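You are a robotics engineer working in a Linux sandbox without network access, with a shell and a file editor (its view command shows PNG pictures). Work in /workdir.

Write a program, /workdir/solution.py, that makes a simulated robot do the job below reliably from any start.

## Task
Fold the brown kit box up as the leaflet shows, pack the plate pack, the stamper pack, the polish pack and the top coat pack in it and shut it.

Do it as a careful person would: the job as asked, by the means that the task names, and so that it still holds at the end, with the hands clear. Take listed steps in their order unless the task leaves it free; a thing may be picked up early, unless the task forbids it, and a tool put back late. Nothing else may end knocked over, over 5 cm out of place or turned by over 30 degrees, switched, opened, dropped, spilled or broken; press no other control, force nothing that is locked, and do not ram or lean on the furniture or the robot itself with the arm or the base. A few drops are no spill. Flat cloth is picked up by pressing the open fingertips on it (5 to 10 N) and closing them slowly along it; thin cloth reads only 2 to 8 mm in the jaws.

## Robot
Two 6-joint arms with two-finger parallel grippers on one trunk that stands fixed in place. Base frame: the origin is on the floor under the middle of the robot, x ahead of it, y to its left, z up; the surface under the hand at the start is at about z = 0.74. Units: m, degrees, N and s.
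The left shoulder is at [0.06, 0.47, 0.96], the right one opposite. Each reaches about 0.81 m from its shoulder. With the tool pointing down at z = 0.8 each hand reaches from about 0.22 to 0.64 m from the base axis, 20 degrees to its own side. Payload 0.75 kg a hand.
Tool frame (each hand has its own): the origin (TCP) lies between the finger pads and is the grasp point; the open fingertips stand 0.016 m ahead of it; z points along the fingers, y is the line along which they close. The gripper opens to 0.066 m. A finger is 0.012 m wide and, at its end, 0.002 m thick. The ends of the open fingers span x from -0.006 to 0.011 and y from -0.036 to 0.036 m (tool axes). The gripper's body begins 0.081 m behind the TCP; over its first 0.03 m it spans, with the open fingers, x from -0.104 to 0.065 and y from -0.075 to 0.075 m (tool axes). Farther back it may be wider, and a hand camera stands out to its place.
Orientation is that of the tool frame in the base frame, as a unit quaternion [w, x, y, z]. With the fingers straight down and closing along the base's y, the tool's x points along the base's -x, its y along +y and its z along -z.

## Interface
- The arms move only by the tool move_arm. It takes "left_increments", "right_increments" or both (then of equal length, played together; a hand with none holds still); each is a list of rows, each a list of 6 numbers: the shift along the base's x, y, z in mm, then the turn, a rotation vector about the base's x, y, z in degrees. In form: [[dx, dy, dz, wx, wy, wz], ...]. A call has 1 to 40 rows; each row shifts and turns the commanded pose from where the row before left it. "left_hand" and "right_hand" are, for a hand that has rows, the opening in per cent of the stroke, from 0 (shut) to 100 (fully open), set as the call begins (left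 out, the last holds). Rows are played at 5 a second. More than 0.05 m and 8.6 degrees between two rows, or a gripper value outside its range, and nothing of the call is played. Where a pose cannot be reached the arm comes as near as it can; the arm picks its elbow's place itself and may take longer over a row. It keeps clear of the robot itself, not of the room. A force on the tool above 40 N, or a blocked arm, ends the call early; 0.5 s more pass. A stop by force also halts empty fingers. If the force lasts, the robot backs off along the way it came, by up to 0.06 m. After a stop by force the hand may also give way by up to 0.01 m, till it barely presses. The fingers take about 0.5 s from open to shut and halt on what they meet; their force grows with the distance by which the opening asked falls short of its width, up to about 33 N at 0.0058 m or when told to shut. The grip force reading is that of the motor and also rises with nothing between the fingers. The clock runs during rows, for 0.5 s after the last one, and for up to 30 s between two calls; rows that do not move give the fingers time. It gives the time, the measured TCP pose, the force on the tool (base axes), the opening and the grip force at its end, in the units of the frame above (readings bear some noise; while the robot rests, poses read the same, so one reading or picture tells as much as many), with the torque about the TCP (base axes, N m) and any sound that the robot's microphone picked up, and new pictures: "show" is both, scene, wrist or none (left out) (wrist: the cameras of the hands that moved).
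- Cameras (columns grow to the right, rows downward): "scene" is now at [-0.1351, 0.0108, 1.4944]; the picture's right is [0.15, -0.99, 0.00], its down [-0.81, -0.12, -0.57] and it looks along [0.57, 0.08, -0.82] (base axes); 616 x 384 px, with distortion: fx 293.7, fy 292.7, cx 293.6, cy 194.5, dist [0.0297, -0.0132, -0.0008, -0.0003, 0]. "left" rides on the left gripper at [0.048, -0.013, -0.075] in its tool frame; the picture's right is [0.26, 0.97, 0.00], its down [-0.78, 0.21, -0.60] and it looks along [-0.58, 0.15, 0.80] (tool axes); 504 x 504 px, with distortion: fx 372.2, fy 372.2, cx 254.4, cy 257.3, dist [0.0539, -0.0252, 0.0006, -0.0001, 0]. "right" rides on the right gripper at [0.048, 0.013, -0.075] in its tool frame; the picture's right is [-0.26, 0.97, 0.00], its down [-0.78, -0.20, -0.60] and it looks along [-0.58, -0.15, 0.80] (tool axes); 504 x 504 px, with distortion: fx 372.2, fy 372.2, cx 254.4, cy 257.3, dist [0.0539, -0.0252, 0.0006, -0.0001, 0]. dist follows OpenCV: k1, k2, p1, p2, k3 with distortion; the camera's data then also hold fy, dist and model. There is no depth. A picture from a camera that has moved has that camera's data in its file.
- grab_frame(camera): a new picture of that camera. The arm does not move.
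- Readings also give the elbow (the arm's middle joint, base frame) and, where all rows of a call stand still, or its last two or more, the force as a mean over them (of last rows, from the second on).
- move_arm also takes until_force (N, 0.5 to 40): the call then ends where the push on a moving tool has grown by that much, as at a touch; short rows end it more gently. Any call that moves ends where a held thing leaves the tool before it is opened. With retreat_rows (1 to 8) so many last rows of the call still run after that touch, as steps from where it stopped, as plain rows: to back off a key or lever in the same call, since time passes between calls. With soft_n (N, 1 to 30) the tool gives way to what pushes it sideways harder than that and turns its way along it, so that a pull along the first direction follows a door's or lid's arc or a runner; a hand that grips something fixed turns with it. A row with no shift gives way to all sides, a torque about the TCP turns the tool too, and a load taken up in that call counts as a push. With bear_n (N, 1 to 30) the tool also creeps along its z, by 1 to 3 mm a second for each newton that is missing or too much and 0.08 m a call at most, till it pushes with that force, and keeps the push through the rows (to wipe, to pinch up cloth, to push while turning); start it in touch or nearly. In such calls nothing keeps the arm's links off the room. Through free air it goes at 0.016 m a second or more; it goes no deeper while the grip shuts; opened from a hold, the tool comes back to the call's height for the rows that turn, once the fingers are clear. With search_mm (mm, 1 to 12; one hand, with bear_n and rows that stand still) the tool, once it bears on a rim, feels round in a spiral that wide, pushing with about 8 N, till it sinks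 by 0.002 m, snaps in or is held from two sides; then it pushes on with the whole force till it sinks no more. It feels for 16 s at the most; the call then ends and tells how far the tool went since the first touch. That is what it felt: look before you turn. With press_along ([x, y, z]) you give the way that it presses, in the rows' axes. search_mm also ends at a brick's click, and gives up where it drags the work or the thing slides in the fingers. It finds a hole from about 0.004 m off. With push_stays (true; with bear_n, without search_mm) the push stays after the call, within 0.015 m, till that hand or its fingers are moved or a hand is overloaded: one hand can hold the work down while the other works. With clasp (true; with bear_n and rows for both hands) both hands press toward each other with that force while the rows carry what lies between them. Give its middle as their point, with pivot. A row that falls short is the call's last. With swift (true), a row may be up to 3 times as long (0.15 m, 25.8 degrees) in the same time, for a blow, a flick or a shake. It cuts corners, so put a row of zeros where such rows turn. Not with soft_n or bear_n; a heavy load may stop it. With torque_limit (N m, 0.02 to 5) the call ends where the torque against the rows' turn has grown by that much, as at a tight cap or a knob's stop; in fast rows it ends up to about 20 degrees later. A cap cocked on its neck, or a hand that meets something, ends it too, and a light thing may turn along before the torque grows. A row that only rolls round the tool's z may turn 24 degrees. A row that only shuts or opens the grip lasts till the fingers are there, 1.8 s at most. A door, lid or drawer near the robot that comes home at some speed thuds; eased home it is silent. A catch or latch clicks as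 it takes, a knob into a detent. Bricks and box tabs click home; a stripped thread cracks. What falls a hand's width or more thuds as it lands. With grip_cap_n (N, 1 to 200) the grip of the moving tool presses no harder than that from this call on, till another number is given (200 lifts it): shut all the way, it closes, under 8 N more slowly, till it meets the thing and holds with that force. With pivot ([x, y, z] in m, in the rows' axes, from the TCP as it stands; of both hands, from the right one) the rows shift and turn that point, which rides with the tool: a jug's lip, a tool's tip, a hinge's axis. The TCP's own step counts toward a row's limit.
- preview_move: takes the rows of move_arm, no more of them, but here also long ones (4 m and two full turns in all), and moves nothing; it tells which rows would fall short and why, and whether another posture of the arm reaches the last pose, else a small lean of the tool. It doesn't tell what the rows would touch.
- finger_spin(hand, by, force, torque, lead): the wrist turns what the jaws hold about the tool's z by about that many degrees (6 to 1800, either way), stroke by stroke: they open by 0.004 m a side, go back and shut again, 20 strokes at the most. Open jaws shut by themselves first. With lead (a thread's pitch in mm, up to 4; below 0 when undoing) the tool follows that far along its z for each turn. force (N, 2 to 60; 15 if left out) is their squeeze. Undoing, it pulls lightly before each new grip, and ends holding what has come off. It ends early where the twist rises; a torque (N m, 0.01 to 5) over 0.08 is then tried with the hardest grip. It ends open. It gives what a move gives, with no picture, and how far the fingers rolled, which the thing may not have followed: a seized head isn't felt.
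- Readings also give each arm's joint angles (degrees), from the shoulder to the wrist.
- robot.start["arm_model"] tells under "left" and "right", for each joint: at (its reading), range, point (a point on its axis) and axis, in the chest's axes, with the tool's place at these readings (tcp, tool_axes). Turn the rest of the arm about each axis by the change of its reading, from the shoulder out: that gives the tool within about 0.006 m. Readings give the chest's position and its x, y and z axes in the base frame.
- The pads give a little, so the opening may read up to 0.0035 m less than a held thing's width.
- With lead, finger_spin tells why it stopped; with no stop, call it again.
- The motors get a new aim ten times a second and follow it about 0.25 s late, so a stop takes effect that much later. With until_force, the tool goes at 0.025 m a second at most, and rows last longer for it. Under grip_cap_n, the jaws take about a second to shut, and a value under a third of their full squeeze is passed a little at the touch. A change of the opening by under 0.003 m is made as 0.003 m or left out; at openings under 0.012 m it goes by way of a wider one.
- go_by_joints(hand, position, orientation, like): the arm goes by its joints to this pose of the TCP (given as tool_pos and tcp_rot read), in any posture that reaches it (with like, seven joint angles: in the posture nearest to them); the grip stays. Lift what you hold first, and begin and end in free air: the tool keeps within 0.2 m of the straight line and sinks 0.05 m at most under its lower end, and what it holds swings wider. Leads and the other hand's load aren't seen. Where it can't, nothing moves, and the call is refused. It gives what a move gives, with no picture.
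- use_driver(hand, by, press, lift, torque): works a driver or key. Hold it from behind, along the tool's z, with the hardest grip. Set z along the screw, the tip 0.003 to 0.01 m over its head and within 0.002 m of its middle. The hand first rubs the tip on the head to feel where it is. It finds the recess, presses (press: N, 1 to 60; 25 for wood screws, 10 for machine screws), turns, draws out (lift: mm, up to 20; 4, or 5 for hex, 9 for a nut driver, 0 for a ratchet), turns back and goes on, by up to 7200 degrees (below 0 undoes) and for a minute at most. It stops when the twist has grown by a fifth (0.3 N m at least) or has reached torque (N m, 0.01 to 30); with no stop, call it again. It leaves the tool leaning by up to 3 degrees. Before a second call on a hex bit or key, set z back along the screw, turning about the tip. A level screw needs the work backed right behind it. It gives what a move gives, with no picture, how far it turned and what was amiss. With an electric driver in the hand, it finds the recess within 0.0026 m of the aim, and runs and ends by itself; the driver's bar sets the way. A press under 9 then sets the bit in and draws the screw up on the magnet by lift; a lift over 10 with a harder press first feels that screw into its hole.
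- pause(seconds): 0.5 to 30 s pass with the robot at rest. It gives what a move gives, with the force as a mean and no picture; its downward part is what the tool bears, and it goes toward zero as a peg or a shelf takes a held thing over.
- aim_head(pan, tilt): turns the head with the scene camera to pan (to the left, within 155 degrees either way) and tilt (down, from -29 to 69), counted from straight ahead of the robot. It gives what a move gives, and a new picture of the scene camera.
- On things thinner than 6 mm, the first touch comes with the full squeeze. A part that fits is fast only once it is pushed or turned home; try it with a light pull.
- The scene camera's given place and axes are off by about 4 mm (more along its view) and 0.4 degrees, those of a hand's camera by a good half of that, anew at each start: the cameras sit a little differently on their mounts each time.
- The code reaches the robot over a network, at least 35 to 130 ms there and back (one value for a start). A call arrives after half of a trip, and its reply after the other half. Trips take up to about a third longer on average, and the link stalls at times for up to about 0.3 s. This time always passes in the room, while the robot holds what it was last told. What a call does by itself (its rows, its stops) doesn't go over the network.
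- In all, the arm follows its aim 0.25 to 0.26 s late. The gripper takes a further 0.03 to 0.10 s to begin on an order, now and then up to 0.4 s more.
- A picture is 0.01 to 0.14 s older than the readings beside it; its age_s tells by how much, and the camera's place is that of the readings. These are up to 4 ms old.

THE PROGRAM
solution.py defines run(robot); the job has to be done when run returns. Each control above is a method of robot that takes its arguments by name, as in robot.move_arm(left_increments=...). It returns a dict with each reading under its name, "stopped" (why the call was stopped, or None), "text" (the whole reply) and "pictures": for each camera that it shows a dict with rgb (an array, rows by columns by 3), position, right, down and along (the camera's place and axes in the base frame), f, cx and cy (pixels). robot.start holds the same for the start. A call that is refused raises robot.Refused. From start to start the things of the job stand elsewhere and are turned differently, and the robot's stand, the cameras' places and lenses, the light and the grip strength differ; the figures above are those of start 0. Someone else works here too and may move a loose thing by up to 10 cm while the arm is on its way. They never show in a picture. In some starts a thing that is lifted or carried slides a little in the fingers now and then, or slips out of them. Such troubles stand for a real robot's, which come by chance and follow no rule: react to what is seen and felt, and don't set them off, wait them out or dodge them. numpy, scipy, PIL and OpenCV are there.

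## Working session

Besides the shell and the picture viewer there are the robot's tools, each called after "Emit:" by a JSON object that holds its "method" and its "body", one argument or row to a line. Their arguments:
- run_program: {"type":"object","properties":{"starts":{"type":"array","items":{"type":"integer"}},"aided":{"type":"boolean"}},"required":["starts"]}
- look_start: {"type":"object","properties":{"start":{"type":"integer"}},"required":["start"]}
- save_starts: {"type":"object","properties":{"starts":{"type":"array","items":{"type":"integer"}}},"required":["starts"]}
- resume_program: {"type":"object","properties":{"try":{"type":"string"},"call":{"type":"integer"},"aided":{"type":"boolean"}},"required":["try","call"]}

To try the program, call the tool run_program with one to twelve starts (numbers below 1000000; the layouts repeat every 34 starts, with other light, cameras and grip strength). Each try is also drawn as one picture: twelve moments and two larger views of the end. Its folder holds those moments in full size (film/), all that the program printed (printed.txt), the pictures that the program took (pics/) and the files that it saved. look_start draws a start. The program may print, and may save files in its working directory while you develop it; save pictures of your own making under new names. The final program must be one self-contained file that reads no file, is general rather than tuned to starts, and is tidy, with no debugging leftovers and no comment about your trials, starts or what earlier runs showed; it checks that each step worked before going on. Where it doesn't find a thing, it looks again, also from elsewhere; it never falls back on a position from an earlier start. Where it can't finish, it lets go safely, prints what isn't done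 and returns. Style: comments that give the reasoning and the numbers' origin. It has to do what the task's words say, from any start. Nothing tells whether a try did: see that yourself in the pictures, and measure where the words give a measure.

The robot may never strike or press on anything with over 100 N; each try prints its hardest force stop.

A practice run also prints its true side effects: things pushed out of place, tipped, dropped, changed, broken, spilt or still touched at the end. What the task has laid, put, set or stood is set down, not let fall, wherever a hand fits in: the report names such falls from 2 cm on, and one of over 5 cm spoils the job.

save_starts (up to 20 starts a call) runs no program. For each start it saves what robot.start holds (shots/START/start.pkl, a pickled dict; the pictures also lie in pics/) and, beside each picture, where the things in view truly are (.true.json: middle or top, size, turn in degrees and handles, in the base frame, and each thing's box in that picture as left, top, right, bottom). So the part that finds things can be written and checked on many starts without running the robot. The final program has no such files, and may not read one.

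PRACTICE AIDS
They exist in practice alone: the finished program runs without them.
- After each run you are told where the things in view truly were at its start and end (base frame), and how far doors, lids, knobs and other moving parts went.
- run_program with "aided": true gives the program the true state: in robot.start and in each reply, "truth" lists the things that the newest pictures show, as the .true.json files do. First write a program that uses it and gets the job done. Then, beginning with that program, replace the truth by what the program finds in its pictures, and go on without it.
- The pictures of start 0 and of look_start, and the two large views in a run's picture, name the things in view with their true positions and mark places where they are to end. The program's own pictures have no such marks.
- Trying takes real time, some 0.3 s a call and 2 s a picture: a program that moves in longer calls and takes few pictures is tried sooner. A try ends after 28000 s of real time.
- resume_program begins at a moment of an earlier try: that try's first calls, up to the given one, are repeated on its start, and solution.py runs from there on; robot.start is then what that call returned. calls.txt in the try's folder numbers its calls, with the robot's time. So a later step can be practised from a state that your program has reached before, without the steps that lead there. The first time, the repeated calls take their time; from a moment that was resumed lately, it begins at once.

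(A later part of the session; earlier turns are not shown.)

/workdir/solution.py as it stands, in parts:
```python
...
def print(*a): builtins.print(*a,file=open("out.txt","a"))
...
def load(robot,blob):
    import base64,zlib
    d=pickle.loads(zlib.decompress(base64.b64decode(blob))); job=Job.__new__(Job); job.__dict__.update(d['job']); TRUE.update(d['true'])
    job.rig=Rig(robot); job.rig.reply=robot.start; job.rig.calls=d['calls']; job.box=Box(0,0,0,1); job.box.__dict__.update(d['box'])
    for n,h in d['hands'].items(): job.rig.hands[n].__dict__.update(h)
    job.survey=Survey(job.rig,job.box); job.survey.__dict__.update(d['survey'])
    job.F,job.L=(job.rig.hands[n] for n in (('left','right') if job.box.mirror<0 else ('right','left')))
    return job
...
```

```bash
cd /workdir; cat src/3box.py src/4see.py
```

```text
# ---------------------------------------------------------------- the box
# The box's own frame, in mm: u toward the side that is far from the robot, v toward
# the lid, z up, from the middle of the base. It is mirrored with the layout, so
# one set of moves serves whichever way the lid points.
CARD = 1.5


def both_halves(half):
    return half + [(-u, v) for u, v in reversed(half)]


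# name: (parent, a point on the crease, direction from the crease out, outline when flat)
PANELS = {
    'base': (None, (0, 0), U, both_halves([(91, -94.6), (91, 94.6)])),
    'front': ('base', (0, -94.6), -V, both_halves([(93, -94.6), (93, -146.7)])),
    'top': ('front', (0, -146.7), -V, both_halves([(89.3, -146.7), (89.3, -151.4)])),
    'inner': ('top', (0, -151.4), -V, both_halves([(89.3, -151.4), (86.3, -201)])),
    'back': ('base', (0, 94.6), V, both_halves([(91, 94.6), (91, 146.7)])),
    'lid': ('back', (0, 146.7), V, both_halves([(87.5, 146.7), (87.5, 328.7)])),
    'flap': ('lid', (0, 328.7), V, both_halves([(85, 328.7), (72, 373)])),
}
for _end, _sign in (('far', 1), ('near', -1)):
    for _name, _parent, _crease, _out, _outline in (
            ('side', 'base', (91, 0), U, [(91, -92.1), (143.2, -92.1), (143.2, 92.1), (91, 92.1)]),
            ('front ear', _end + ' side', (117, -92.1), -V,
             [(93.5, -92.1), (93.5, -151), (132, -151), (141.7, -131), (141.7, -92.1)]),
            ('back ear', _end + ' side', (117, 92.1), V,
             [(93.5, 92.1), (93.5, 148), (132, 148), (141.7, 129), (141.7, 92.1)]),
            ('wing', 'lid', (87.5, 240), U,
             [(87.5, 151.5), (103, 157), (117, 173), (130, 200), (130, 308), (87.5, 325.4)])):
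        PANELS[_end + ' ' + _name] = (_parent, (_sign * _crease[0], _crease[1]), _out * [_sign, 1, 1],
                                      [(_sign * u, v) for u, v in _outline])


def fold(out, angle):
    """The turn that lifts the direction `out` toward z by an angle in degrees."""
    return (np.eye(3) + np.sin(rad(angle)) * (np.outer(Z, out) - np.outer(out, Z))
            + (np.cos(rad(angle)) - 1) * (np.outer(out, out) + np.outer(Z, Z)))


class Box:
    def __init__(self, x, y, yaw, mirror):
        """yaw turns the robot's x into u; mirror is +1 with the lid to the left."""
        self.x, self.y, self.yaw, self.mirror = x, y, yaw, mirror
        self.angle = {name: 0.0 for name in PANELS if name != 'base'}

    @property
    def axes(self):
        return turn(Z * self.yaw) * [1, self.mirror, 1]

    def world(self, point):
        return np.asarray(point) / 1000 @ self.axes.T + [self.x, self.y, TABLE]

    def local(self, place):
        return (place - [self.x, self.y, TABLE]) @ self.axes * 1000

    def pose(self, point, along, camera_side):
        return self.world(point), frame(self.axes @ along, self.axes @ camera_side)

    def placing(self, name, angles=None):
        """Matrix and shift that carry a panel from its flat place to where it is now."""
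        parent, crease, out, _ = PANELS[name]
        if parent is None:
            return np.eye(3), np.zeros(3)
        matrix, shift = self.placing(parent, angles)
        own = fold(out, (angles or {}).get(name, self.angle[name]))
        crease = np.r_[crease, CARD / 2]
        return matrix @ own, shift + matrix @ (crease - own @ crease)

    def on(self, name, flat, angles=None):
        matrix, shift = self.placing(name, angles)
        return np.asarray(flat) @ matrix.T + shift


def hangs_on(name, other):
    return name == other or (name is not None and hangs_on(PANELS[name][0], other))


# ---------------------------------------------------------------- seeing
CARD_WARMTH = 0.41      # log(red / blue) of the card less that of the table, in any light


class View:
    """A picture, and the camera's place and axes as far as they are known."""

    def __init__(self, picture):
        self.place = np.array(picture['position'])
        self.axes = np.array([picture[key] for key in ('right', 'down', 'along')]).T
        self.focal, self.centre = np.array([picture['f'], picture['fy']]), np.array([picture['cx'], picture['cy']])
        self.lens = np.array(picture['dist'], float)
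        self.rgb = cv2.GaussianBlur(picture['rgb'].astype(np.float32), (0, 0), 0.8) + 3
        self.level = self.rgb.mean(axis=2)
        self.warmth = np.log(self.rgb[..., 0] / self.rgb[..., 2])

    def nudged(self, error, pivot):
        """The same picture from a camera turned about a pivot and shifted."""
        other, matrix = copy.copy(self), turn(error[:3])
        other.place, other.axes = pivot + matrix @ (self.place - pivot) + error[3:], matrix @ self.axes
        return other

    def project(self, places):
        seen = (places - self.place) @ self.axes
        x, y = np.moveaxis(np.clip(seen[..., :2] / np.maximum(seen[..., 2:], 0.005), -1.3, 1.3), -1, 0)
        k1, k2, p1, p2, _ = self.lens
        r2 = x * x + y * y
        scale = 1 + k1 * r2 + k2 * r2 * r2
        return self.centre + self.focal * np.stack([x * scale + 2 * p1 * x * y + p2 * (r2 + 2 * x * x),
                                                    y * scale + 2 * p2 * x * y + p1 * (r2 + 2 * y * y)], -1)

    def rays(self, pixels):
        flat = cv2.undistortPoints(((pixels - self.centre) / self.focal).reshape(-1, 1, 2), np.eye(3), self.lens)
        return np.c_[flat[:, 0], np.ones(len(flat))] @ self.axes.T

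    def inside(self, pixels, margin=2):
        return np.all((pixels > margin) & (pixels < np.array(self.level.shape[::-1]) - 1 - margin), axis=-1)


def sample(image, pixels):
    return map_coordinates(image, [pixels[..., 1], pixels[..., 0]], order=1, mode='nearest')


def rim_of(outline, step=4.0):
    """Points along a convex outline, each with its edge's direction and outward normal."""
    corners = np.c_[outline, np.zeros(len(outline))]
    rows = []
    for start, end in zip(corners, np.roll(corners, -1, axis=0)):
        count, along = int(norm(end - start) / step), unit(end - start)
        out = np.cross(along, Z) * np.sign(np.cross(along, Z) @ (start - corners.mean(axis=0)))
        rows += [(start + (end - start) * (k + 0.5) / count, along, out) for k in range(count)]
    return np.array(rows)


RIMS = {name: rim_of(panel[3]) for name, panel in PANELS.items()}
HULLS = {name: ConvexHull(panel[3]).equations for name, panel in PANELS.items()}


def meets(box, origin, rays, names=PANELS, margin=0.0):
    """For each ray, how many of its lengths off it first meets one of the panels."""
    origin, rays = box.local(origin), rays @ box.axes * 1000
    first = np.full(len(rays), np.inf)
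    for name in names:
        matrix, shift = box.placing(name)
        start, way = (origin - shift) @ matrix, rays @ matrix
        far = (CARD / 2 - start[2]) / (way[:, 2] + 1e-12)
        flat = start[:2] + way[:, :2] * far[:, None]
        hit = (far > 0) & np.all(flat @ HULLS[name][:, :2].T + HULLS[name][:, 2] < margin, axis=1)
        first = np.where(hit, np.minimum(first, far), first)
    return first


def silhouette(box, view, skip=()):
    """The rim points that stand against the table: {panel: flat points}, and their normals in the picture."""
    points, normals, beyond = {}, [], []
    for name in PANELS:
        matrix, shift = box.placing(name)
        rim = RIMS[name] @ matrix.T
        sight = rim[:, 0] + shift - box.local(view.place)
        across = np.cross(sight, rim[:, 1])
        across *= (np.sign(np.sum(across * rim[:, 2], axis=1)) / norm(across, axis=1))[:, None]
        # Of the card's two faces, the one whose edge lies farther out makes the outline.
        flat = RIMS[name][:, 0] + np.outer(across @ matrix[:, 2] > 0, Z * CARD)
        places = flat @ matrix.T + shift
        pixels = view.project(box.world(places))
        along = view.project(box.world(places + rim[:, 1])) - pixels
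        normal = along[:, ::-1] * [1, -1] / (norm(along, axis=1)[:, None] + 1e-9)
        normal *= np.sign(np.sum(normal * (view.project(box.world(places + across)) - pixels), axis=1))[:, None]
        keep = view.inside(pixels) & (name not in skip)
        points[name] = flat[keep]
        normals.append(normal[keep])
        beyond.append((places + across * norm(sight, axis=1)[:, None] * 4 / view.focal[0])[keep])
    free = np.isinf(meets(box, view.place, box.world(np.vstack(beyond)) - view.place, margin=1.5))
    parts = np.split(free, np.cumsum([len(part) for part in points.values()]))
    return {name: flat[part] for (name, flat), part in zip(points.items(), parts)}, np.vstack(normals)[free]


def card_edges(view, pixels, normals, reach):
    """How far along each normal card gives way to table, and whether it does."""
    steps = np.arange(-reach - 4, reach + 4.1, 0.5)
    lines = pixels[:, None] + steps[:, None] * normals[:, None]
    warmth, level = sample(view.warmth, lines), sample(view.level, lines)
    drop = warmth[:, 2:-10] - warmth[:, 10:-2]
    # The table is half as bright again as the card; the black arms are far darker than either.
    ratio = level[:, 12:] / level[:, :-12]
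    slope = (warmth[:, 4:-8] - warmth[:, 8:-4]) * ((drop > 0.45 * CARD_WARMTH) & (ratio > 0.8) & (ratio < 3.2)
                                                   & view.inside(lines[:, 6:-6]))
    steps = steps[6:-6]
    best = np.argmax(slope * (1 - 0.4 * np.abs(steps) / reach), axis=1)
    near = slope * (np.abs(steps - steps[best][:, None]) < 1.6)
    found = (near.max(axis=1, initial=0) > 0) & (np.abs(steps[best]) < reach)
    return (near ** 2 @ steps) / (np.sum(near ** 2, axis=1) + 1e-9), found


class Fit:
    """Lays the model's outline on a picture by moving the camera, the box and its creases.

    `doubt` is the covariance of the camera's turn and shift and of the box's x, y and yaw;
    `creases` gives the deviation in degrees of those creases that may have moved.
    """

    def __init__(self, view, box, doubt, creases, reach, skip=()):
        prior = block_diag(doubt, np.diag(np.square(list(creases.values()), dtype=float)))
        root = np.linalg.cholesky(prior)

        def state(x):
            values, moved = root @ x, copy.deepcopy(box)
            moved.x, moved.y, moved.yaw = np.array([box.x, box.y, box.yaw]) + values[6:9]
            for name, change in zip(creases, values[9:]):
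                moved.angle[name] += change
            return view.nudged(values[:6], view.place), moved

        def outline(x, points):
            seen, moved = state(x)
            return seen.project(moved.world(np.vstack([moved.on(name, flat) for name, flat in points.items()])))

        x, weight = np.zeros(len(prior)), np.eye(len(prior))
        self.count, self.share = 0, 0.0
        for span in [r for r in (60, 60, 40, 40, 28, 20, 14, 9, 6) if r <= reach] + [4, 3, 3]:
            points, normals = silhouette(state(x)[1], state(x)[0], skip)
            pixels = outline(x, points)
            misses, found = card_edges(view, pixels, normals, span)
            if found.sum() < 8:
                self.count = 0
                break
            slope = np.stack([np.sum((outline(x + 1e-4 * step, points) - pixels) * normals, axis=1)[found] / 1e-4
                              for step in np.eye(len(x))], axis=1)
            change, noise = np.zeros(len(x)), max(0.7, span / 6)
            for _ in range(8):
                left = misses[found] - slope @ change
                # Neighbouring points share their errors, so six count as one.
                trust = 1 / (noise ** 2 + left ** 2) / 6
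                weight = slope.T @ (slope * trust[:, None]) + np.eye(len(x))
                change = np.linalg.solve(weight, slope.T @ (trust * misses[found]) - x)
            x = x + change
            self.count, self.share = int(np.sum(np.abs(left) < 1.5)), np.sum(np.abs(left) < 1.5) / len(found)
        self.view, self.box = state(x)
        self.change, self.strain = (root @ x)[:9], norm(x)
        self.doubt = (root @ np.linalg.inv(weight) @ root.T)[:9, :9]


class Survey:
    """Where the box, the cameras and the arms truly are, with one covariance for all.

    The state holds the box's x, y and yaw, the scene camera's turn and shift, and for each
    arm its joint offsets, the shift of its base and that of its camera on the mount.
    """
    BOX, SCENE, ARM = slice(0, 3), slice(3, 9), {'left': slice(9, 21), 'right': slice(21, 33)}

    def __init__(self, rig, box):
        self.rig, self.box = rig, box
        self.scene = np.zeros(6)
        arm = np.r_[rad([0.8, 0.8, 0.8, 3, 3, 3]), [0.012] * 3, 0.0015, 0.0015, 0.003]
        self.doubt = np.diag(np.r_[0.01, 0.01, 0.05, [rad(0.45)] * 3, [0.004] * 3, arm, arm] ** 2)

    def loosen(self, shift, yaw):
        """The box may have moved by so many mm and degrees."""
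        self.doubt[self.BOX, self.BOX] += np.diag([shift / 1000, shift / 1000, rad(yaw)]) ** 2

    def view(self, camera, picture):
        """The picture from the camera's true place, and how that place hangs on the state."""
        view, slope = View(picture), np.zeros((9, len(self.doubt)))
        slope[6:, self.BOX] = np.eye(3)
        if camera == 'scene':
            slope[:6, self.SCENE] = np.eye(6)
            return view.nudged(self.scene, view.place), slope
        hand = self.rig.hands[camera]
        (read, read_axes), (place, axes) = forward(hand.side, hand.q), forward(hand.side, hand.q + hand.offset)
        slope[:6, self.ARM[camera]] = np.c_[jacobian(hand.side, hand.q + hand.offset, (view.place - read) @ read_axes),
                                            np.vstack([np.zeros((3, 6)), np.c_[np.eye(3), axes]])]
        error = np.r_[turn_between(read_axes, axes), place + hand.shift + axes @ hand.mount - read]
        return view.nudged(error, read), slope

    def learn(self, slope, prior, change, posterior):
        gain = self.doubt @ slope.T @ np.linalg.inv(prior)
        self.doubt = self.doubt + gain @ (posterior - prior) @ gain.T
        step = gain @ change
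        self.box.x, self.box.y, self.box.yaw = np.array([self.box.x, self.box.y, self.box.yaw]) + step[self.BOX]
        self.scene = self.scene + step[self.SCENE]
        for name, hand in self.rig.hands.items():
            offset, shift, mount = np.split(step[self.ARM[name]], [6, 9])
            hand.offset, hand.shift, hand.mount = hand.offset + offset, hand.shift + shift, hand.mount + mount

    def see(self, camera, picture, creases=None, reach=14, skip=()):
        """Refine the state from a picture; None if the box isn't where it was expected."""
        view, slope = self.view(camera, picture)
        own = [rad(0.03)] * 3 + [0.0003] * 3 if camera == 'scene' else [rad(0.25)] * 3 + [0.0008] * 3
        prior = slope @ self.doubt @ slope.T + np.diag(np.r_[own, 1e-5, 1e-5, 1e-5] ** 2)
        folded = {name: 2.0 for name, angle in self.box.angle.items() if angle > 2 and name not in skip}
        fit = Fit(view, self.box, prior, {**folded, **(creases or {})}, reach, skip)
        log_fit(self, camera, fit)
        if fit.count < 30 or fit.strain > 7:
            return None
        self.learn(slope, prior, fit.change, fit.doubt)
        self.box.angle = fit.box.angle
        return fit

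    def touched(self, hand, height):
        """The fingertip rests on something so many mm above the table."""
        place, axes = hand.pose()
        slope = np.zeros((1, len(self.doubt)))
        slope[0, self.ARM[hand.name]] = np.r_[jacobian(hand.side, hand.q + hand.offset, hand.spot)[5], Z, 0, 0, 0]
        miss = TABLE + height / 1000 + 0.005 * abs(axes[2, 0]) - place[2]
        prior = slope @ self.doubt @ slope.T
        share = prior / (prior + 0.001 ** 2)
        self.learn(slope, prior, share[0] * miss, prior * (1 - share))


def table_grid(step):
    """Places on the table's plane, in rows along x and columns along y."""
    x, y = np.meshgrid(np.arange(0.1, 0.85, step), np.arange(-0.75, 0.75, step), indexing='ij')
    return np.stack([x, y, np.full_like(x, TABLE)], axis=-1)


def table_colour(view):
    """The table fills most of the scene picture's middle, and is its brightest part."""
    colours = view.rgb[tuple(np.clip(view.project(table_grid(0.01)[25:45, 20:130]), 0, [615, 383]).astype(int).T[::-1])]
    colours = colours.reshape(-1, 3)
    level = colours.sum(axis=1)
    return np.median(colours[level > np.percentile(level, 60)], axis=0)


def cardness(view, white):
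    """+1 on card, -1 on the table, 0 on what hides them."""
    tint = np.log(view.rgb / white)
    warmth, green = tint[..., 0] - tint[..., 2], tint[..., 1] - (tint[..., 0] + tint[..., 2]) / 2
    lit = view.level > 0.3 * white.mean()
    card = lit & (np.abs(warmth - 1.1 * CARD_WARMTH) < 0.22) & (np.abs(green) < 0.12)
    table = (view.level > 0.5 * white.mean()) & (np.abs(warmth) < 0.18) & (np.abs(green) < 0.08)
    return card.astype(np.float32) - table


def search(view, white, box, yaws):
    """Where the box, folded as it is, best matches the scene picture: score, x, y, yaw."""
    step, half = 0.004, 100
    grid = table_grid(step)
    pixels = view.project(grid)
    seen = np.pad(sample(cardness(view, white), pixels) * view.inside(pixels), half)
    best = (-np.inf,)
    for yaw in yaws:
        trial, shape = copy.copy(box), np.zeros((2 * half + 1,) * 2, np.float32)
        trial.yaw = yaw
        for name, panel in PANELS.items():
            sight = trial.world(trial.on(name, np.c_[panel[3], np.zeros(len(panel[3]))])) - view.place
            shadow = view.place + sight * (TABLE - view.place[2]) / sight[:, 2:]
            cv2.fillPoly(shape, [np.round((shadow[:, 1::-1] - [box.y, box.x]) / step + half).astype(np.int32)], 1)
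        # Card inside the outline and table in a band round it both count for a match.
        shape -= 2 * (cv2.dilate(shape, np.ones((9, 9))) - shape)
        score = cv2.matchTemplate(seen, shape, cv2.TM_CCORR) / np.abs(shape).sum()
        at = np.unravel_index(score.argmax(), score.shape)
        best = max(best, (score[at], *grid[at][:2], yaw))
    return best
```

```bash
cd /workdir; cat src/5hand.py src/6fold.py src/8truth.py src/9a.py
```

```text
# ---------------------------------------------------------------- handling the blank
DOWN = frame(-Z, -U)


def leaning(toward, lean, aside=np.zeros(3), slant=0):
    """Fingers down, their tips leading by `lean` degrees one way and `slant` another."""
    along = toward * np.sin(rad(lean)) - Z * np.cos(rad(lean))
    return along * np.cos(rad(slant)) + aside * np.sin(rad(slant))


def reaching(hand, *places):
    """Axes that lean outward just enough to reach these places, the camera toward the arm."""
    away = [(place - shoulder(hand.side)) * [1, 1, 0] for place in places]
    heading = unit(sum(map(unit, away)))
    lean = np.arcsin(np.clip((max(map(norm, away)) - 0.5) / 0.216, 0, 0.7))
    return frame(leaning(heading, deg(lean)), -heading)


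class Work:
    """Looking at the box and the basic ways of touching it."""

    def __init__(self, robot):
        self.rig = Rig(robot)
        self.park(*self.rig.hands.values())
        picture = self.rig.picture('scene')
        view = View(picture)
        self.white = table_colour(view)
        score, x, y, yaw = search(view, self.white, Box(0.4, 0, 0, 1), rad(np.arange(0, 360, 4)))
        if score < 0.55:
            raise Stuck('the flat box is not in sight')
        self.box = Box(x, y, (yaw + np.pi / 2) % np.pi - np.pi / 2, 1 if np.cos(yaw) > 0 else -1)
        self.survey = Survey(self.rig, self.box)
        self.survey.see('scene', picture, reach=6)
        names = ('left', 'right') if self.box.mirror < 0 else ('right', 'left')
        self.F, self.L = (self.rig.hands[name] for name in names)

    def park(self, *hands):
        self.rig.swing({hand: (np.array([0.3, 0.42 * hand.side, 0.95]), DOWN) for hand in hands},
                       opening={hand: STROKE for hand in hands})

    def calibrate(self):
        """Views of the blank from three sides tell each arm's offsets."""
        for hand in (self.F, self.L):
            for x, y, z, heading, lean in ((0.33, 0.22, 0.92, 25, 10), (0.4, 0.2, 0.88, 85, 0),
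                                           (0.47, 0.14, 0.87, 140, 10)):
                axes = turn(Z * -hand.side * rad(heading)) @ turn(V * rad(lean)) @ DOWN
                self.rig.swing({hand: (np.array([x, y * hand.side, z]), axes)}, rest=2)
                self.look(hand, reach=60)
            self.park(hand)

    def find_table_edge(self):
        view = self.survey.view('scene', self.rig.picture('scene'))[0]
        grid = table_grid(0.004)[:, 75:300]
        table = sample(cardness(view, self.white), view.project(grid)) < -0.5
        # The edge runs along y; things on it only hide the table, so most columns tell it.
        runs = cv2.erode(table.astype(np.uint8), np.ones((5, 1)), anchor=(0, 0))
        self.edge = np.percentile(grid[runs.argmax(axis=0), 0, 0][runs.any(axis=0)], 30)

    def look(self, hand=None, creases=None, reach=14, skip=()):
        camera = hand.name if hand else 'scene'
        return self.survey.see(camera, self.rig.picture(camera), creases, reach if hand else min(reach, 6), skip)

    def measure(self, name, angles, hand=None):
        """A crease's angle: the one of those given whose outline best matches the picture, refined."""
        camera = hand.name if hand else 'scene'
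        picture = self.rig.picture(camera)
        view = self.survey.view(camera, picture)[0]
        moving = [other for other in PANELS if hangs_on(other, name)]
        pixels = np.mgrid[2:view.level.shape[1]:2 + 3 * bool(hand), 2:view.level.shape[0]:2 + 3 * bool(hand)]
        pixels = pixels.reshape(2, -1).T.astype(float)
        rays, seen = view.rays(pixels), sample(cardness(view, self.white), pixels)
        to_crease = self.box.world(self.box.on(name, np.r_[PANELS[name][1], 0])) - view.place
        keep = (seen != 0) & (norm(np.cross(rays, to_crease), axis=1) < 0.3 * norm(rays, axis=1))
        rays, seen = rays[keep], seen[keep]
        keep = np.isinf(meets(self.box, view.place, rays, [other for other in PANELS if other not in moving]))
        scores = []
        for self.box.angle[name] in angles:
            scores.append(seen[keep] @ np.isfinite(meets(self.box, view.place, rays[keep], moving)))
        self.box.angle[name] = float(angles[int(np.argmax(scores))])
        self.survey.see(camera, picture, {name: 4.0}, 14 if hand else 6)
        note(self, 'measured ' + name)
        return self.box.angle[name]

    def tip(self, hand):
        return self.box.local(hand.pose()[0])

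    def use(self, hand, gap=0.0, toward=None, axes=None):
        """Give paths for the middle of the fingertips, or for the finger on one side."""
        hand.spot = FINGERTIP
        if toward is not None:
            hand.spot = FINGERTIP + V * np.sign(axes[:, 1] @ self.box.axes @ toward) * (gap / 2 + 0.001)

    def approach(self, hand, pose, gap, height=130):
        here, axes = hand.pose(hand.goal)
        z = TABLE + height / 1000
        if here[2] < z - 0.005:
            self.rig.move({hand: [(np.r_[here[:2], z], axes)]}, speed=0.15, rest=0)
        self.rig.swing({hand: (np.r_[pose[0][:2], max(z, pose[0][2])], pose[1])}, opening={hand: gap})
        self.rig.settle(hand, pose, speed=0.15)

    def land(self, hand, pose, height):
        """Lower the fingertip on something so many mm thick, which also tells the arm's height."""
        for depth in (4, 8, 12):
            self.rig.move({hand: [(np.r_[pose[0][:2], TABLE + (height - depth) / 1000], pose[1])]},
                          speed=0.03, free=False)
            if hand.pose()[0][2] - hand.pose(hand.goal)[0][2] > 0.0025:
                off = self.tip(hand)[2] - height
                self.survey.touched(hand, height)
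                if abs(off) > 2.5: print('    landed', hand.name, round(off, 1))
                return self.tip(hand)[2]
        raise Stuck('the %s hand found nothing to rest on' % hand.name)

    def press(self, hand, place, axes, force, height=130):
        """Hold the card down with the shut fingers."""
        self.use(hand)
        self.approach(hand, (place + 0.02 * Z, axes), 0, height)
        floor = self.land(hand, (place, axes), CARD)
        self.rig.move({hand: [(place + Z * (floor - 1) / 1000, axes)]}, free=False, push={hand: -force * Z})

    def brace(self, hand, force):
        self.rig.play({hand: [hand.goal]}, free=False, rest=0, push={hand: self.box.axes @ force + Z * hand.push[2]})

    def lift(self, *hands, height=130):
        poses = {hand: hand.pose(hand.goal) for hand in hands}
        self.rig.move({hand: [(place + 0.012 * Z, axes)] for hand, (place, axes) in poses.items()},
                      speed=0.04, free=False, rest=0)
        self.rig.move({hand: [(np.r_[place[:2], TABLE + height / 1000], axes)]
                       for hand, (place, axes) in poses.items()}, speed=0.15)

    def slide(self, hands, x, y, yaw):
        """Slide the box under the fingers that press on it; the table holds with a fifth of their force."""
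        box, paths, push = self.box, {}, {}
        start = np.array([box.x, box.y, box.yaw])
        for hand in hands:
            place, axes = hand.pose(hand.goal)
            paths[hand] = [(Box(*way, box.mirror).world(box.local(place)), axes)
                           for way in np.linspace(start, [x, y, yaw], 6)[1:]]
            push[hand] = hand.push[2] * (Z - 0.2 * unit(paths[hand][-1][0] - place + 1e-6))
        self.rig.move(paths, speed=0.06, free=False, push=push, rest=2)
        self.rig.play({hand: [hand.goal] for hand in hands}, free=False, rest=0,
                      push={hand: hand.push[2] * Z for hand in hands})
        box.x, box.y, box.yaw = x, y, yaw
        self.find_box()

    def find_box(self):
        picture = self.rig.picture('scene')
        view, box = self.survey.view('scene', picture)[0], self.box
        score, x, y, yaw = search(view, self.white, box, box.yaw + rad(np.arange(-30, 31, 3)))
        box.x, box.y, box.yaw = x, y, yaw
        self.survey.loosen(6, 3)
        self.survey.see('scene', picture, reach=6)
        note(self, 'found %.2f' % score)

    def drag(self, x, y, yaw):
        goal = Box(x, y, yaw, self.box.mirror)
        for hand, point in ((self.F, (0, -120, 0)), (self.L, (0, 220, 0))):
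            place = self.box.world(point)
            self.press(hand, place, reaching(hand, place, goal.world(point)), 10)
        self.slide((self.F, self.L), x, y, yaw)
        self.lift(self.F, self.L)

    def pry(self, hand, holder, name, edge, inward, aside, slant, camera_side):
        """Lift a flat panel's edge by friction, with the pad of the finger that stands outside it."""
        box, rig = self.box, self.rig
        edge = np.r_[edge, 0.0]

        def at(depth, z, lean):
            along = leaning(inward, lean, aside, slant)
            x = np.cross(inward * np.cos(rad(lean)) + Z * np.sin(rad(lean)), along)
            return box.pose(edge + inward * depth + Z * z, along, x * np.sign(x @ camera_side))

        def steered(force):
            return hand.push + 0.8 * (box.axes @ inward * force - hand.felt()) * [1, 1, 0]

        def meet(lean, force):
            rig.settle(hand, at(-10, 14, lean), within=0.002)
            floor = self.land(hand, at(-10, 0, lean), 0)
            rig.move({hand: [at(-10, floor - 1, lean), at(-1, floor - 1, lean)]}, speed=0.03, free=False,
                     push={hand: box.axes @ inward * force})
            for _ in range(3):
                if norm(steered(force) - hand.push) < 0.4:
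                    break
                rig.play({hand: [hand.goal]}, free=False, rest=0, push={hand: steered(force)})
            return floor

        self.use(hand, STROKE, -inward, at(0, 0, 8)[1])
        self.approach(hand, at(-10, 60, 8), STROKE)
        self.survey.loosen(1.5, 0.5)
        self.look(hand)
        self.brace(holder, -2 * inward)
        for attempt in range(6):
            floor = meet(8, 2); o=f'  pry {name} {self.tip(hand)}'
            for z in range(1, 14):
                rig.move({hand: [at(-1, floor + z, 8)]}, free=False, rest=0, push={hand: steered(2)})
                if self.tip(hand)[2] > floor + 1.8:
                    break
            o+=f' {z} {self.tip(hand)}'
            rig.move({hand: [at(-9, floor + z, 8)]}, free=False)
            floor = meet(15, 2.5); o+=f' | {self.tip(hand)}'
            rig.move({hand: [at(z * z / 104 - 1, floor + z, 15 + z * 0.3) for z in (6, 12, 18)]},
                     speed=0.03, free=False, push={hand: hand.push})
            print(o, self.tip(hand))
            self.survey.loosen(1.5, 0.5)
            self.measure(name, np.arange(0, 36, 3), hand)
            if box.on(name, edge)[2] > 10:
                break
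            rig.move({hand: [at(-10, floor + 18, 15)]}, free=False)
        else:
            raise Stuck('the %s would not lift' % name)
        self.brace(holder, 0 * inward)
        return at


class Job(Work):
    def side(self, end):
        sign, name, F = 1 if end == 'far' else -1, end + ' side', self.F
        at = self.pry(F, self.L, name, (sign * 143.2, -65), -sign * U, V, 25 if sign > 0 else 10, -V)

        def arc(angle):
            c, s = np.cos(rad(angle)), np.sin(rad(angle))
            return at(52.2 - 36 * c - 2 * s, 36 * s - 2 * c, np.interp(angle, [60, 120], [20, 12]))

        self.rig.move({F: [arc(angle) for angle in np.linspace(25, 158, 8)]}, speed=0.08, free=False)
        self.rig.wait(9)
        self.rig.move({F: [arc(angle) for angle in np.linspace(158, 60, 6)]}, speed=0.1, free=False)
        self.lift(F)
        self.measure(name, np.arange(0, 110, 5))

    def ear(self, hand, end, wall, along, camera_side, most=150, hold=0):
        s = 1 if end=='far' else -1; t = -1 if wall=='front' else 1; name=f'{end} {wall} ear'; box=self.box
        arc = lambda a: box.pose(np.array([s*91,t*92.1,30])+36*np.array([-s*np.sin(rad(a)),t*np.cos(rad(a)),0])+9*np.array([s*np.cos(rad(a)),t*np.sin(rad(a)),0]), along, camera_side)
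        self.use(hand); self.approach(hand, arc(-25), 0, height=90)
        self.rig.move({hand:[arc(a) for a in np.linspace(-10,most,9)]}, speed=.08, free=False); self.rig.wait(hold); self.rig.picture('scene'); note(self,'held')
        self.rig.move({hand:[arc(a) for a in np.linspace(most,40,5)]}, speed=.1, free=False); self.lift(hand); self.measure(name,np.arange(0,110,5))

import pickle, builtins, time
np.set_printoptions(precision=1,suppress=True,linewidth=200)
def print(*a): builtins.print(*a,file=open("out.txt","a"))
TRUE={}
def log_reply(rig,r):
    for l in r['text'].split('\n'):
        if 'sound' in l or 'hear' in l or 'short' in l: print('   ',rig.calls,l[:160])
    log_truth(r)
def log_truth(r):
    if r.get('truth'): TRUE.update({t['name'].replace('brown kit box ',''):t for t in r['truth']}); TRUE['seen']={t['name'].replace('brown kit box ','') for t in r['truth']}
def tname(box,n):
    a,b=('right','left') if box.mirror>0 else ('left','right')
    return {'front':'front wall','top':'wall top','inner':'inner wall','back':'back wall','flap':'lid flap'}.get(n,n.replace('far',a).replace('near',b).replace('wing','lid wing'))
def true_angle(box,n): return TRUE.get(tname(box,n),{}).get('now',0)
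def short(n): return ''.join(w[0] for w in n.split()) if ' ' in n else n
def log_fit(s,camera,fit):
    if fit.count<30 or fit.strain>4.5: print('   ',s.rig.calls,'fit',camera,fit.count,round(fit.share,2),'strain',round(fit.strain,1))
def note(job,tag):
    box=job.box; b=TRUE.get('brown kit box'); o=''
    if b: o=f"{b['centre'][0]*1000:.0f} {b['centre'][1]*1000:.0f} {(b['yaw']+90)%180-90:.0f}"+(f" t{b['tilt']}" if b['tilt'] else '')
    print(job.rig.calls,f"{job.rig.reply['clock']:.0f}s",tag,' '.join(f"{short(n)}={a:.0f}"+(f"/{true_angle(box,n):.0f}" if b and abs(a-true_angle(box,n))>2.5 else '')+('' if tname(box,n) in TRUE.get('seen',()) or not b else '?') for n,a in box.angle.items() if max(abs(a),abs(true_angle(box,n)))>1.5),f'| {box.x*1000:.0f} {box.y*1000:.0f} {deg(box.yaw):.1f} /',o)
def save(job,tag):
    job.rig.wait(.5); note(job,'SAVE '+tag); r=job.rig.robot; rep=job.rig.reply; job.rig.robot=job.rig.reply=None
    def plain(o):
        if isinstance(o,Hand): return ('H',o.name)
        return o
    d=dict(job={k:v for k,v in job.__dict__.items() if k not in('rig','box','survey','F','L')},box=job.box.__dict__,calls=job.rig.calls,hands={n:h.__dict__ for n,h in job.rig.hands.items()},survey={k:v for k,v in job.survey.__dict__.items() if k not in('rig','box')},true=TRUE)
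    pickle.dump(d,open(tag+'.pkl','wb')); job.rig.robot,job.rig.reply=r,rep
def load(robot,blob):
    import base64,zlib
    d=pickle.loads(zlib.decompress(base64.b64decode(blob))); job=Job.__new__(Job); job.__dict__.update(d['job']); TRUE.update(d['true'])
    job.rig=Rig(robot); job.rig.reply=robot.start; job.rig.calls=d['calls']; job.box=Box(0,0,0,1); job.box.__dict__.update(d['box'])
    for n,h in d['hands'].items(): job.rig.hands[n].__dict__.update(h)
    job.survey=Survey(job.rig,job.box); job.survey.__dict__.update(d['survey'])
    job.F,job.L=(job.rig.hands[n] for n in (('left','right') if job.box.mirror<0 else ('right','left')))
    return job
def run(robot):
    job=Job(robot); rig=job.rig; F,L=job.F,job.L; box=job.box
    note(job,'start'); job.calibrate(); job.find_table_edge(); note(job,f'edge {job.edge:.3f}')
    job.drag(max(.415,job.edge+.17),.10*F.side,0)
    p=box.world((-30,75,0)); job.press(L,p,reaching(L,p),28)
    job.side('near')
    job.slide((L,),max(.37,job.edge+.08),box.y,box.yaw)
    job.side('far')
    save(job,'sides')
    job.ear(F,'far','front',-Z,unit([-.3,-1,0]))
    job.ear(F,'near','front',-Z,unit([-.3,-1,0]))
    save(job,'ears')
```

View /workdir/start0/pics/000_scene.png

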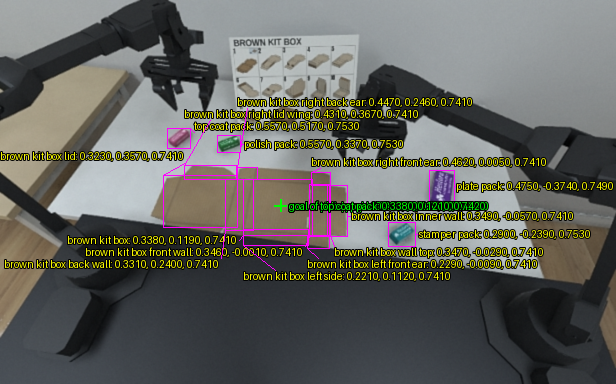

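```bash
cd /workdir; cat src/9d.py; cat lib.py; sed -n '/def front/,/^def run/p' runs/019_start16/solution.py | head -70; ls runs | tail -8; ls runs/023_start15; python3 -c "
import json
d=json.load(open('shots/15/pics/000_scene.true.json'))
for t in (d if isinstance(d,list) else d['things']): print(t)
" | cut -c1-330 | head -30
```

```text
pics=[]
def trial(job, hand, holder, name, edge, inward, aside, slant, camera_side, variants):
    box, rig = job.box, job.rig
    edge = np.r_[edge, 0.0]
    def at(depth, z, lean):
        along = leaning(inward, lean, aside, slant)
        x = np.cross(inward * np.cos(rad(lean)) + Z * np.sin(rad(lean)), along)
        return box.pose(edge + inward * depth + Z * z, along, x * np.sign(x @ camera_side))
    def steered(force): return hand.push + 0.8 * (box.axes @ inward * force - hand.felt()) * [1, 1, 0]
    def st(pic=False):
        if pic: pics.append(rig.picture(hand.name)['rgb']); rig.picture('scene')
        t=job.tip(hand)-edge; f=hand.felt()@box.axes
        return f' |{t@inward:.1f} {t@aside:.0f} z{t[2]:.1f} f{f@inward:.1f},{f@aside:.1f}'+(f' A{true_angle(box,name)} {tname(box,name) in TRUE["seen"]} {TRUE[tname(box,name)]["centre"][2]} t{TRUE["brown kit box"]["tilt"]} {TRUE["brown kit box"]["foot_top_z"]}\n' if pic else '')
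    def meet(lean, force):
        rig.settle(hand, at(-8, 10, lean), within=0.002)
        floor = job.land(hand, at(-8, 0, lean), 0)
        rig.move({hand: [at(-8, floor - 1, lean), at(-1, floor - 1, lean)]}, speed=0.03, free=False, push={hand: box.axes @ inward * force})
        for _ in range(3):
            if norm(steered(force) - hand.push) < 0.3: break
            rig.play({hand: [hand.goal]}, free=False, rest=0, push={hand: steered(force)})
        return floor
    job.use(hand, STROKE, -inward, at(0, 0, 8)[1])
    for l1,f1 in variants:
        job.approach(hand, at(-8, 60, l1), STROKE, height=60); job.survey.loosen(4,2); job.look(hand,reach=28)
        job.brace(holder, -f1*inward)
        floor = meet(l1, f1); o=f'{name} {l1},{f1}'+st()
        for z in range(1, 16):
            rig.move({hand: [at(-1, floor + z, l1)]}, free=False, rest=0, push={hand: steered(f1)})
            h=job.tip(hand)[2]-floor; o+=st(True)
            if h > 5: break
        print(o)
        return
        rig.move({hand: [at(-10, floor + z+3, l1)]}, speed=.15, free=False)
        rig.move({hand: [at(-10, 25, l1),at(8,25,l1),at(8,-2,l1),at(8,25,l1)]}, speed=.1, free=False); rig.picture('scene'); print('   reset',true_angle(box,name))
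    job.brace(holder, 0*inward); job.lift(hand); note(job,'')
def run(robot):
    job=load(robot,BLOB); rig=job.rig; F,L=job.F,job.L; box=job.box
    var=[(8,1)]
    p=box.world((-30,75,0)); job.press(L,p,reaching(L,p),24); job.find_box(); job.slide((L,),.435,box.y,box.yaw)
    trial(job,F,L,'near side',(-143.2,-65),U,V,10,-V,var)
    pickle.dump(pics,open('pics.pkl','wb'))
import pickle,json,glob,time,sys,os
exec(''.join(open('/workdir/src/'+f).read() for f in ('1kin.py','2mot.py','3box.py','4see.py')))
np.set_printoptions(precision=1,suppress=True,linewidth=200)
def draw(view,box,scale=1):
    im=cv2.resize(np.clip(view.rgb[...,::-1],0,255).astype(np.uint8),None,fx=scale,fy=scale); pts,n=silhouette(box,view)
    px=view.project(box.world(np.vstack([box.on(k,f) for k,f in pts.items()]))); d,ok=card_edges(view,px,n,3)
    for p,o in zip(px,ok): cv2.circle(im,tuple(((p+.5)*scale).astype(int)),1,(0,255,0) if o else (0,0,255),-1)
    return im
def sheet(ims,cols,f='v/a.png',size=None):
    if size: ims=[cv2.resize(i,size,interpolation=cv2.INTER_AREA) for i in ims]
    ims=ims+[ims[0]*0]*(-len(ims)%cols); cv2.imwrite('/workdir/'+f,np.vstack([np.hstack(ims[i:i+cols]) for i in range(0,len(ims),cols)]))
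    def front(self):
        F,rig,box=self.F,self.rig,self.box
        at, floor = self.pry(F, self.L, 'inner', (0,-201), V, U, 15, -U)
        arc=lambda t,r,lean: at(106.4-r*np.cos(rad(t))-2*np.sin(rad(t)), floor+r*np.sin(rad(t))-2*np.cos(rad(t)), lean)
        rig.move({F:[arc(20,95,30),arc(30,75,35),arc(45,55,35),arc(70,42,30),arc(95,40,25)]},speed=.06,free=False); rig.wait(4); self.look('front up')
        rig.move({F:[arc(70,42,35),arc(40,60,45),arc(20,110,35)]},speed=.1,free=False); self.look('rest')
        # the inner finger leads
        gap=.036
        def fork(v,z,lean,gap=gap):
            p,R=at(v+201,z+floor*.6,lean); return p-box.axes@(V*np.cos(rad(lean))+Z*np.sin(rad(lean)))*(gap+.002)*np.array([1,1,1]),R
        self.use(F,gap,-V,at(0,0,8)[1]); rig.move({F:[fork(-190,50,35)]},opening={F:gap})
        over=lambda t,r=30: (-92-r*np.cos(rad(t))-2*np.sin(rad(t)),53+r*np.sin(rad(t))-2*np.cos(rad(t)))
        rig.move({F:[fork(-150,65,35),fork(-120,78,30),fork(*over(90),25)]},speed=.06,free=False); self.look('o90')
        rig.move({F:[fork(*over(t),np.interp(t,[90,180],[25,0])) for t in (110,130,150,170,185)]},speed=.04,free=False); self.look('o185')
        rig.move({F:[fork(-60,28,0)]},speed=.03,free=False,show='wrist'); self.look('down')
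        self.use(F); R=at(0,0,0)[1]
        for g,z,v in((.026,24,-83.5),(.016,20,-88),(.008,18,-92)):
            rig.move({F:[(box.world((0,v,z+floor*.6)),R)]},speed=.02,free=False,opening={F:g},rest=2); self.look(f'g{g} {F.gap}')
        for cap in (5,10,20):
            rig.play({F:[F.goal]},free=False,opening={F:0},grip_cap_n=cap,rest=5); self.look(f'cap{cap} {F.gap} {rig.reply[F.name+"_finger_force"]}')
        rig.play({F:[F.goal]},free=False,opening={F:.03},rest=3); self.look('open')
        self.lift(F); self.look('left'); rig.robot.grab_frame(camera=F.name)

def run(robot):
022_start16
023_start15
024_start15
025_start15
026_start15
027_start15
028_start15
029_start15
calls.txt
dragged.pkl
film
film.png
out.txt
pics
printed.txt
solution.py
{'name': 'brown kit box', 'centre': [0.408, 0.076, 0.741], 'size': [0.182, 0.189, 0.002], 'yaw': 167.0, 'tilt': 0, 'foot_top_z': [0.74, 0.742], 'box': [202, 228, 284, 291]}
{'name': 'plate pack', 'centre': [0.306, -0.399, 0.749], 'size': [0.125, 0.055, 0.018], 'yaw': 59.0, 'tilt': 0, 'foot_top_z': [0.74, 0.758], 'box': [398, 256, 453, 294]}
{'name': 'brown kit box inside', 'top': [0.408, 0.075, 0.742], 'size': [0.156, 0.156], 'yaw': 167.0}
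{'name': 'stamper pack', 'centre': [0.585, -0.385, 0.753], 'size': [0.06, 0.032, 0.026], 'yaw': 132.0, 'tilt': 0, 'foot_top_z': [0.74, 0.766], 'box': [379, 189, 399, 209]}
{'name': 'polish pack', 'centre': [0.364, 0.331, 0.753], 'size': [0.07, 0.028, 0.026], 'yaw': -15.0, 'tilt': 0, 'foot_top_z': [0.74, 0.766], 'box': [134, 261, 160, 290]}
{'name': 'top coat pack', 'centre': [0.498, 0.377, 0.753], 'size': [0.07, 0.028, 0.026], 'yaw': 152.0, 'tilt': 0, 'foot_top_z': [0.74, 0.766], 'box': [128, 224, 155, 249]}
{'name': 'brown kit box right side', 'centre': [0.294, 0.102, 0.741], 'moves': 'turns', 'axis': [0.22, 0.97, 0.0], 'pivot': [0.32, 0.097, 0.741], 'now': 0.0, 'shut_open': [90.0, 0.0], 'box': [196, 281, 272, 309]}
{'name': 'brown kit box right front ear', 'centre': [0.322, 0.221, 0.741], 'handles': [[0.331, 0.242, 0.741]], 'moves': 'turns', 'axis': [0.97, -0.22, 0.0], 'pivot': [0.315, 0.192, 0.741], 'now': -0.0, 'shut_open': [90.0, 0.0], 'box': [175, 279, 202, 299]}
{'name': 'brown kit box front wall', 'centre': [0.436, 0.194, 0.741], 'moves': 'turns', 'axis': [0.97, -0.22, 0.0], 'pivot': [0.43, 0.168, 0.741], 'now': -0.0, 'shut_open': [90.0, 0.0], 'box': [183, 225, 222, 282]}
{'name': 'brown kit box wall top', 'centre': [0.442, 0.222, 0.741], 'moves': 'turns', 'axis': [0.97, -0.22, 0.0], 'pivot': [0.441, 0.219, 0.741], 'now': -0.0, 'shut_open': [90.0, 0.0], 'box': [182, 226, 206, 278]}
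{'name': 'brown kit box right back ear', 'centre': [0.268, -0.015, 0.741], 'handles': [[0.267, -0.036, 0.741]], 'moves': 'turns', 'axis': [-0.97, 0.22, 0.0], 'pivot': [0.273, 0.013, 0.741], 'now': 0.0, 'shut_open': [90.0, 0.0], 'box': [268, 290, 294, 311]}
{'name': 'brown kit box inner wall', 'centre': [0.448, 0.249, 0.741], 'handles': [[0.452, 0.266, 0.741]], 'moves': 'turns', 'axis': [0.97, -0.22, 0.0], 'pivot': [0.442, 0.224, 0.741], 'now': -0.0, 'shut_open': [90.0, 0.0], 'box': [164, 225, 204, 278]}
{'name': 'brown kit box right lid wing', 'centre': [0.249, -0.135, 0.741], 'handles': [[0.23, -0.143, 0.741]], 'moves': 'turns', 'axis': [0.22, 0.97, 0.0], 'pivot': [0.27, -0.136, 0.741], 'now': 0.0, 'shut_open': [90.0, 0.0], 'box': [295, 292, 363, 315]}
{'name': 'brown kit box back wall', 'centre': [0.381, -0.041, 0.741], 'moves': 'turns', 'axis': [-0.97, 0.22, 0.0], 'pivot': [0.387, -0.016, 0.741], 'now': -0.0, 'shut_open': [90.0, 0.0], 'box': [273, 234, 302, 293]}
{'name': 'brown kit box lid', 'centre': [0.355, -0.155, 0.741], 'moves': 'turns', 'axis': [-0.97, 0.22, 0.0], 'pivot': [0.376, -0.067, 0.741], 'now': 0.0, 'shut_open': [90.0, 0.0], 'box': [294, 238, 365, 301]}
{'name': 'brown kit box left side', 'centre': [0.523, 0.05, 0.741], 'moves': 'turns', 'axis': [-0.22, -0.97, 0.0], 'pivot': [0.497, 0.056, 0.741], 'now': 0.0, 'shut_open': [90.0, 0.0], 'box': [223, 215, 286, 235]}
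```

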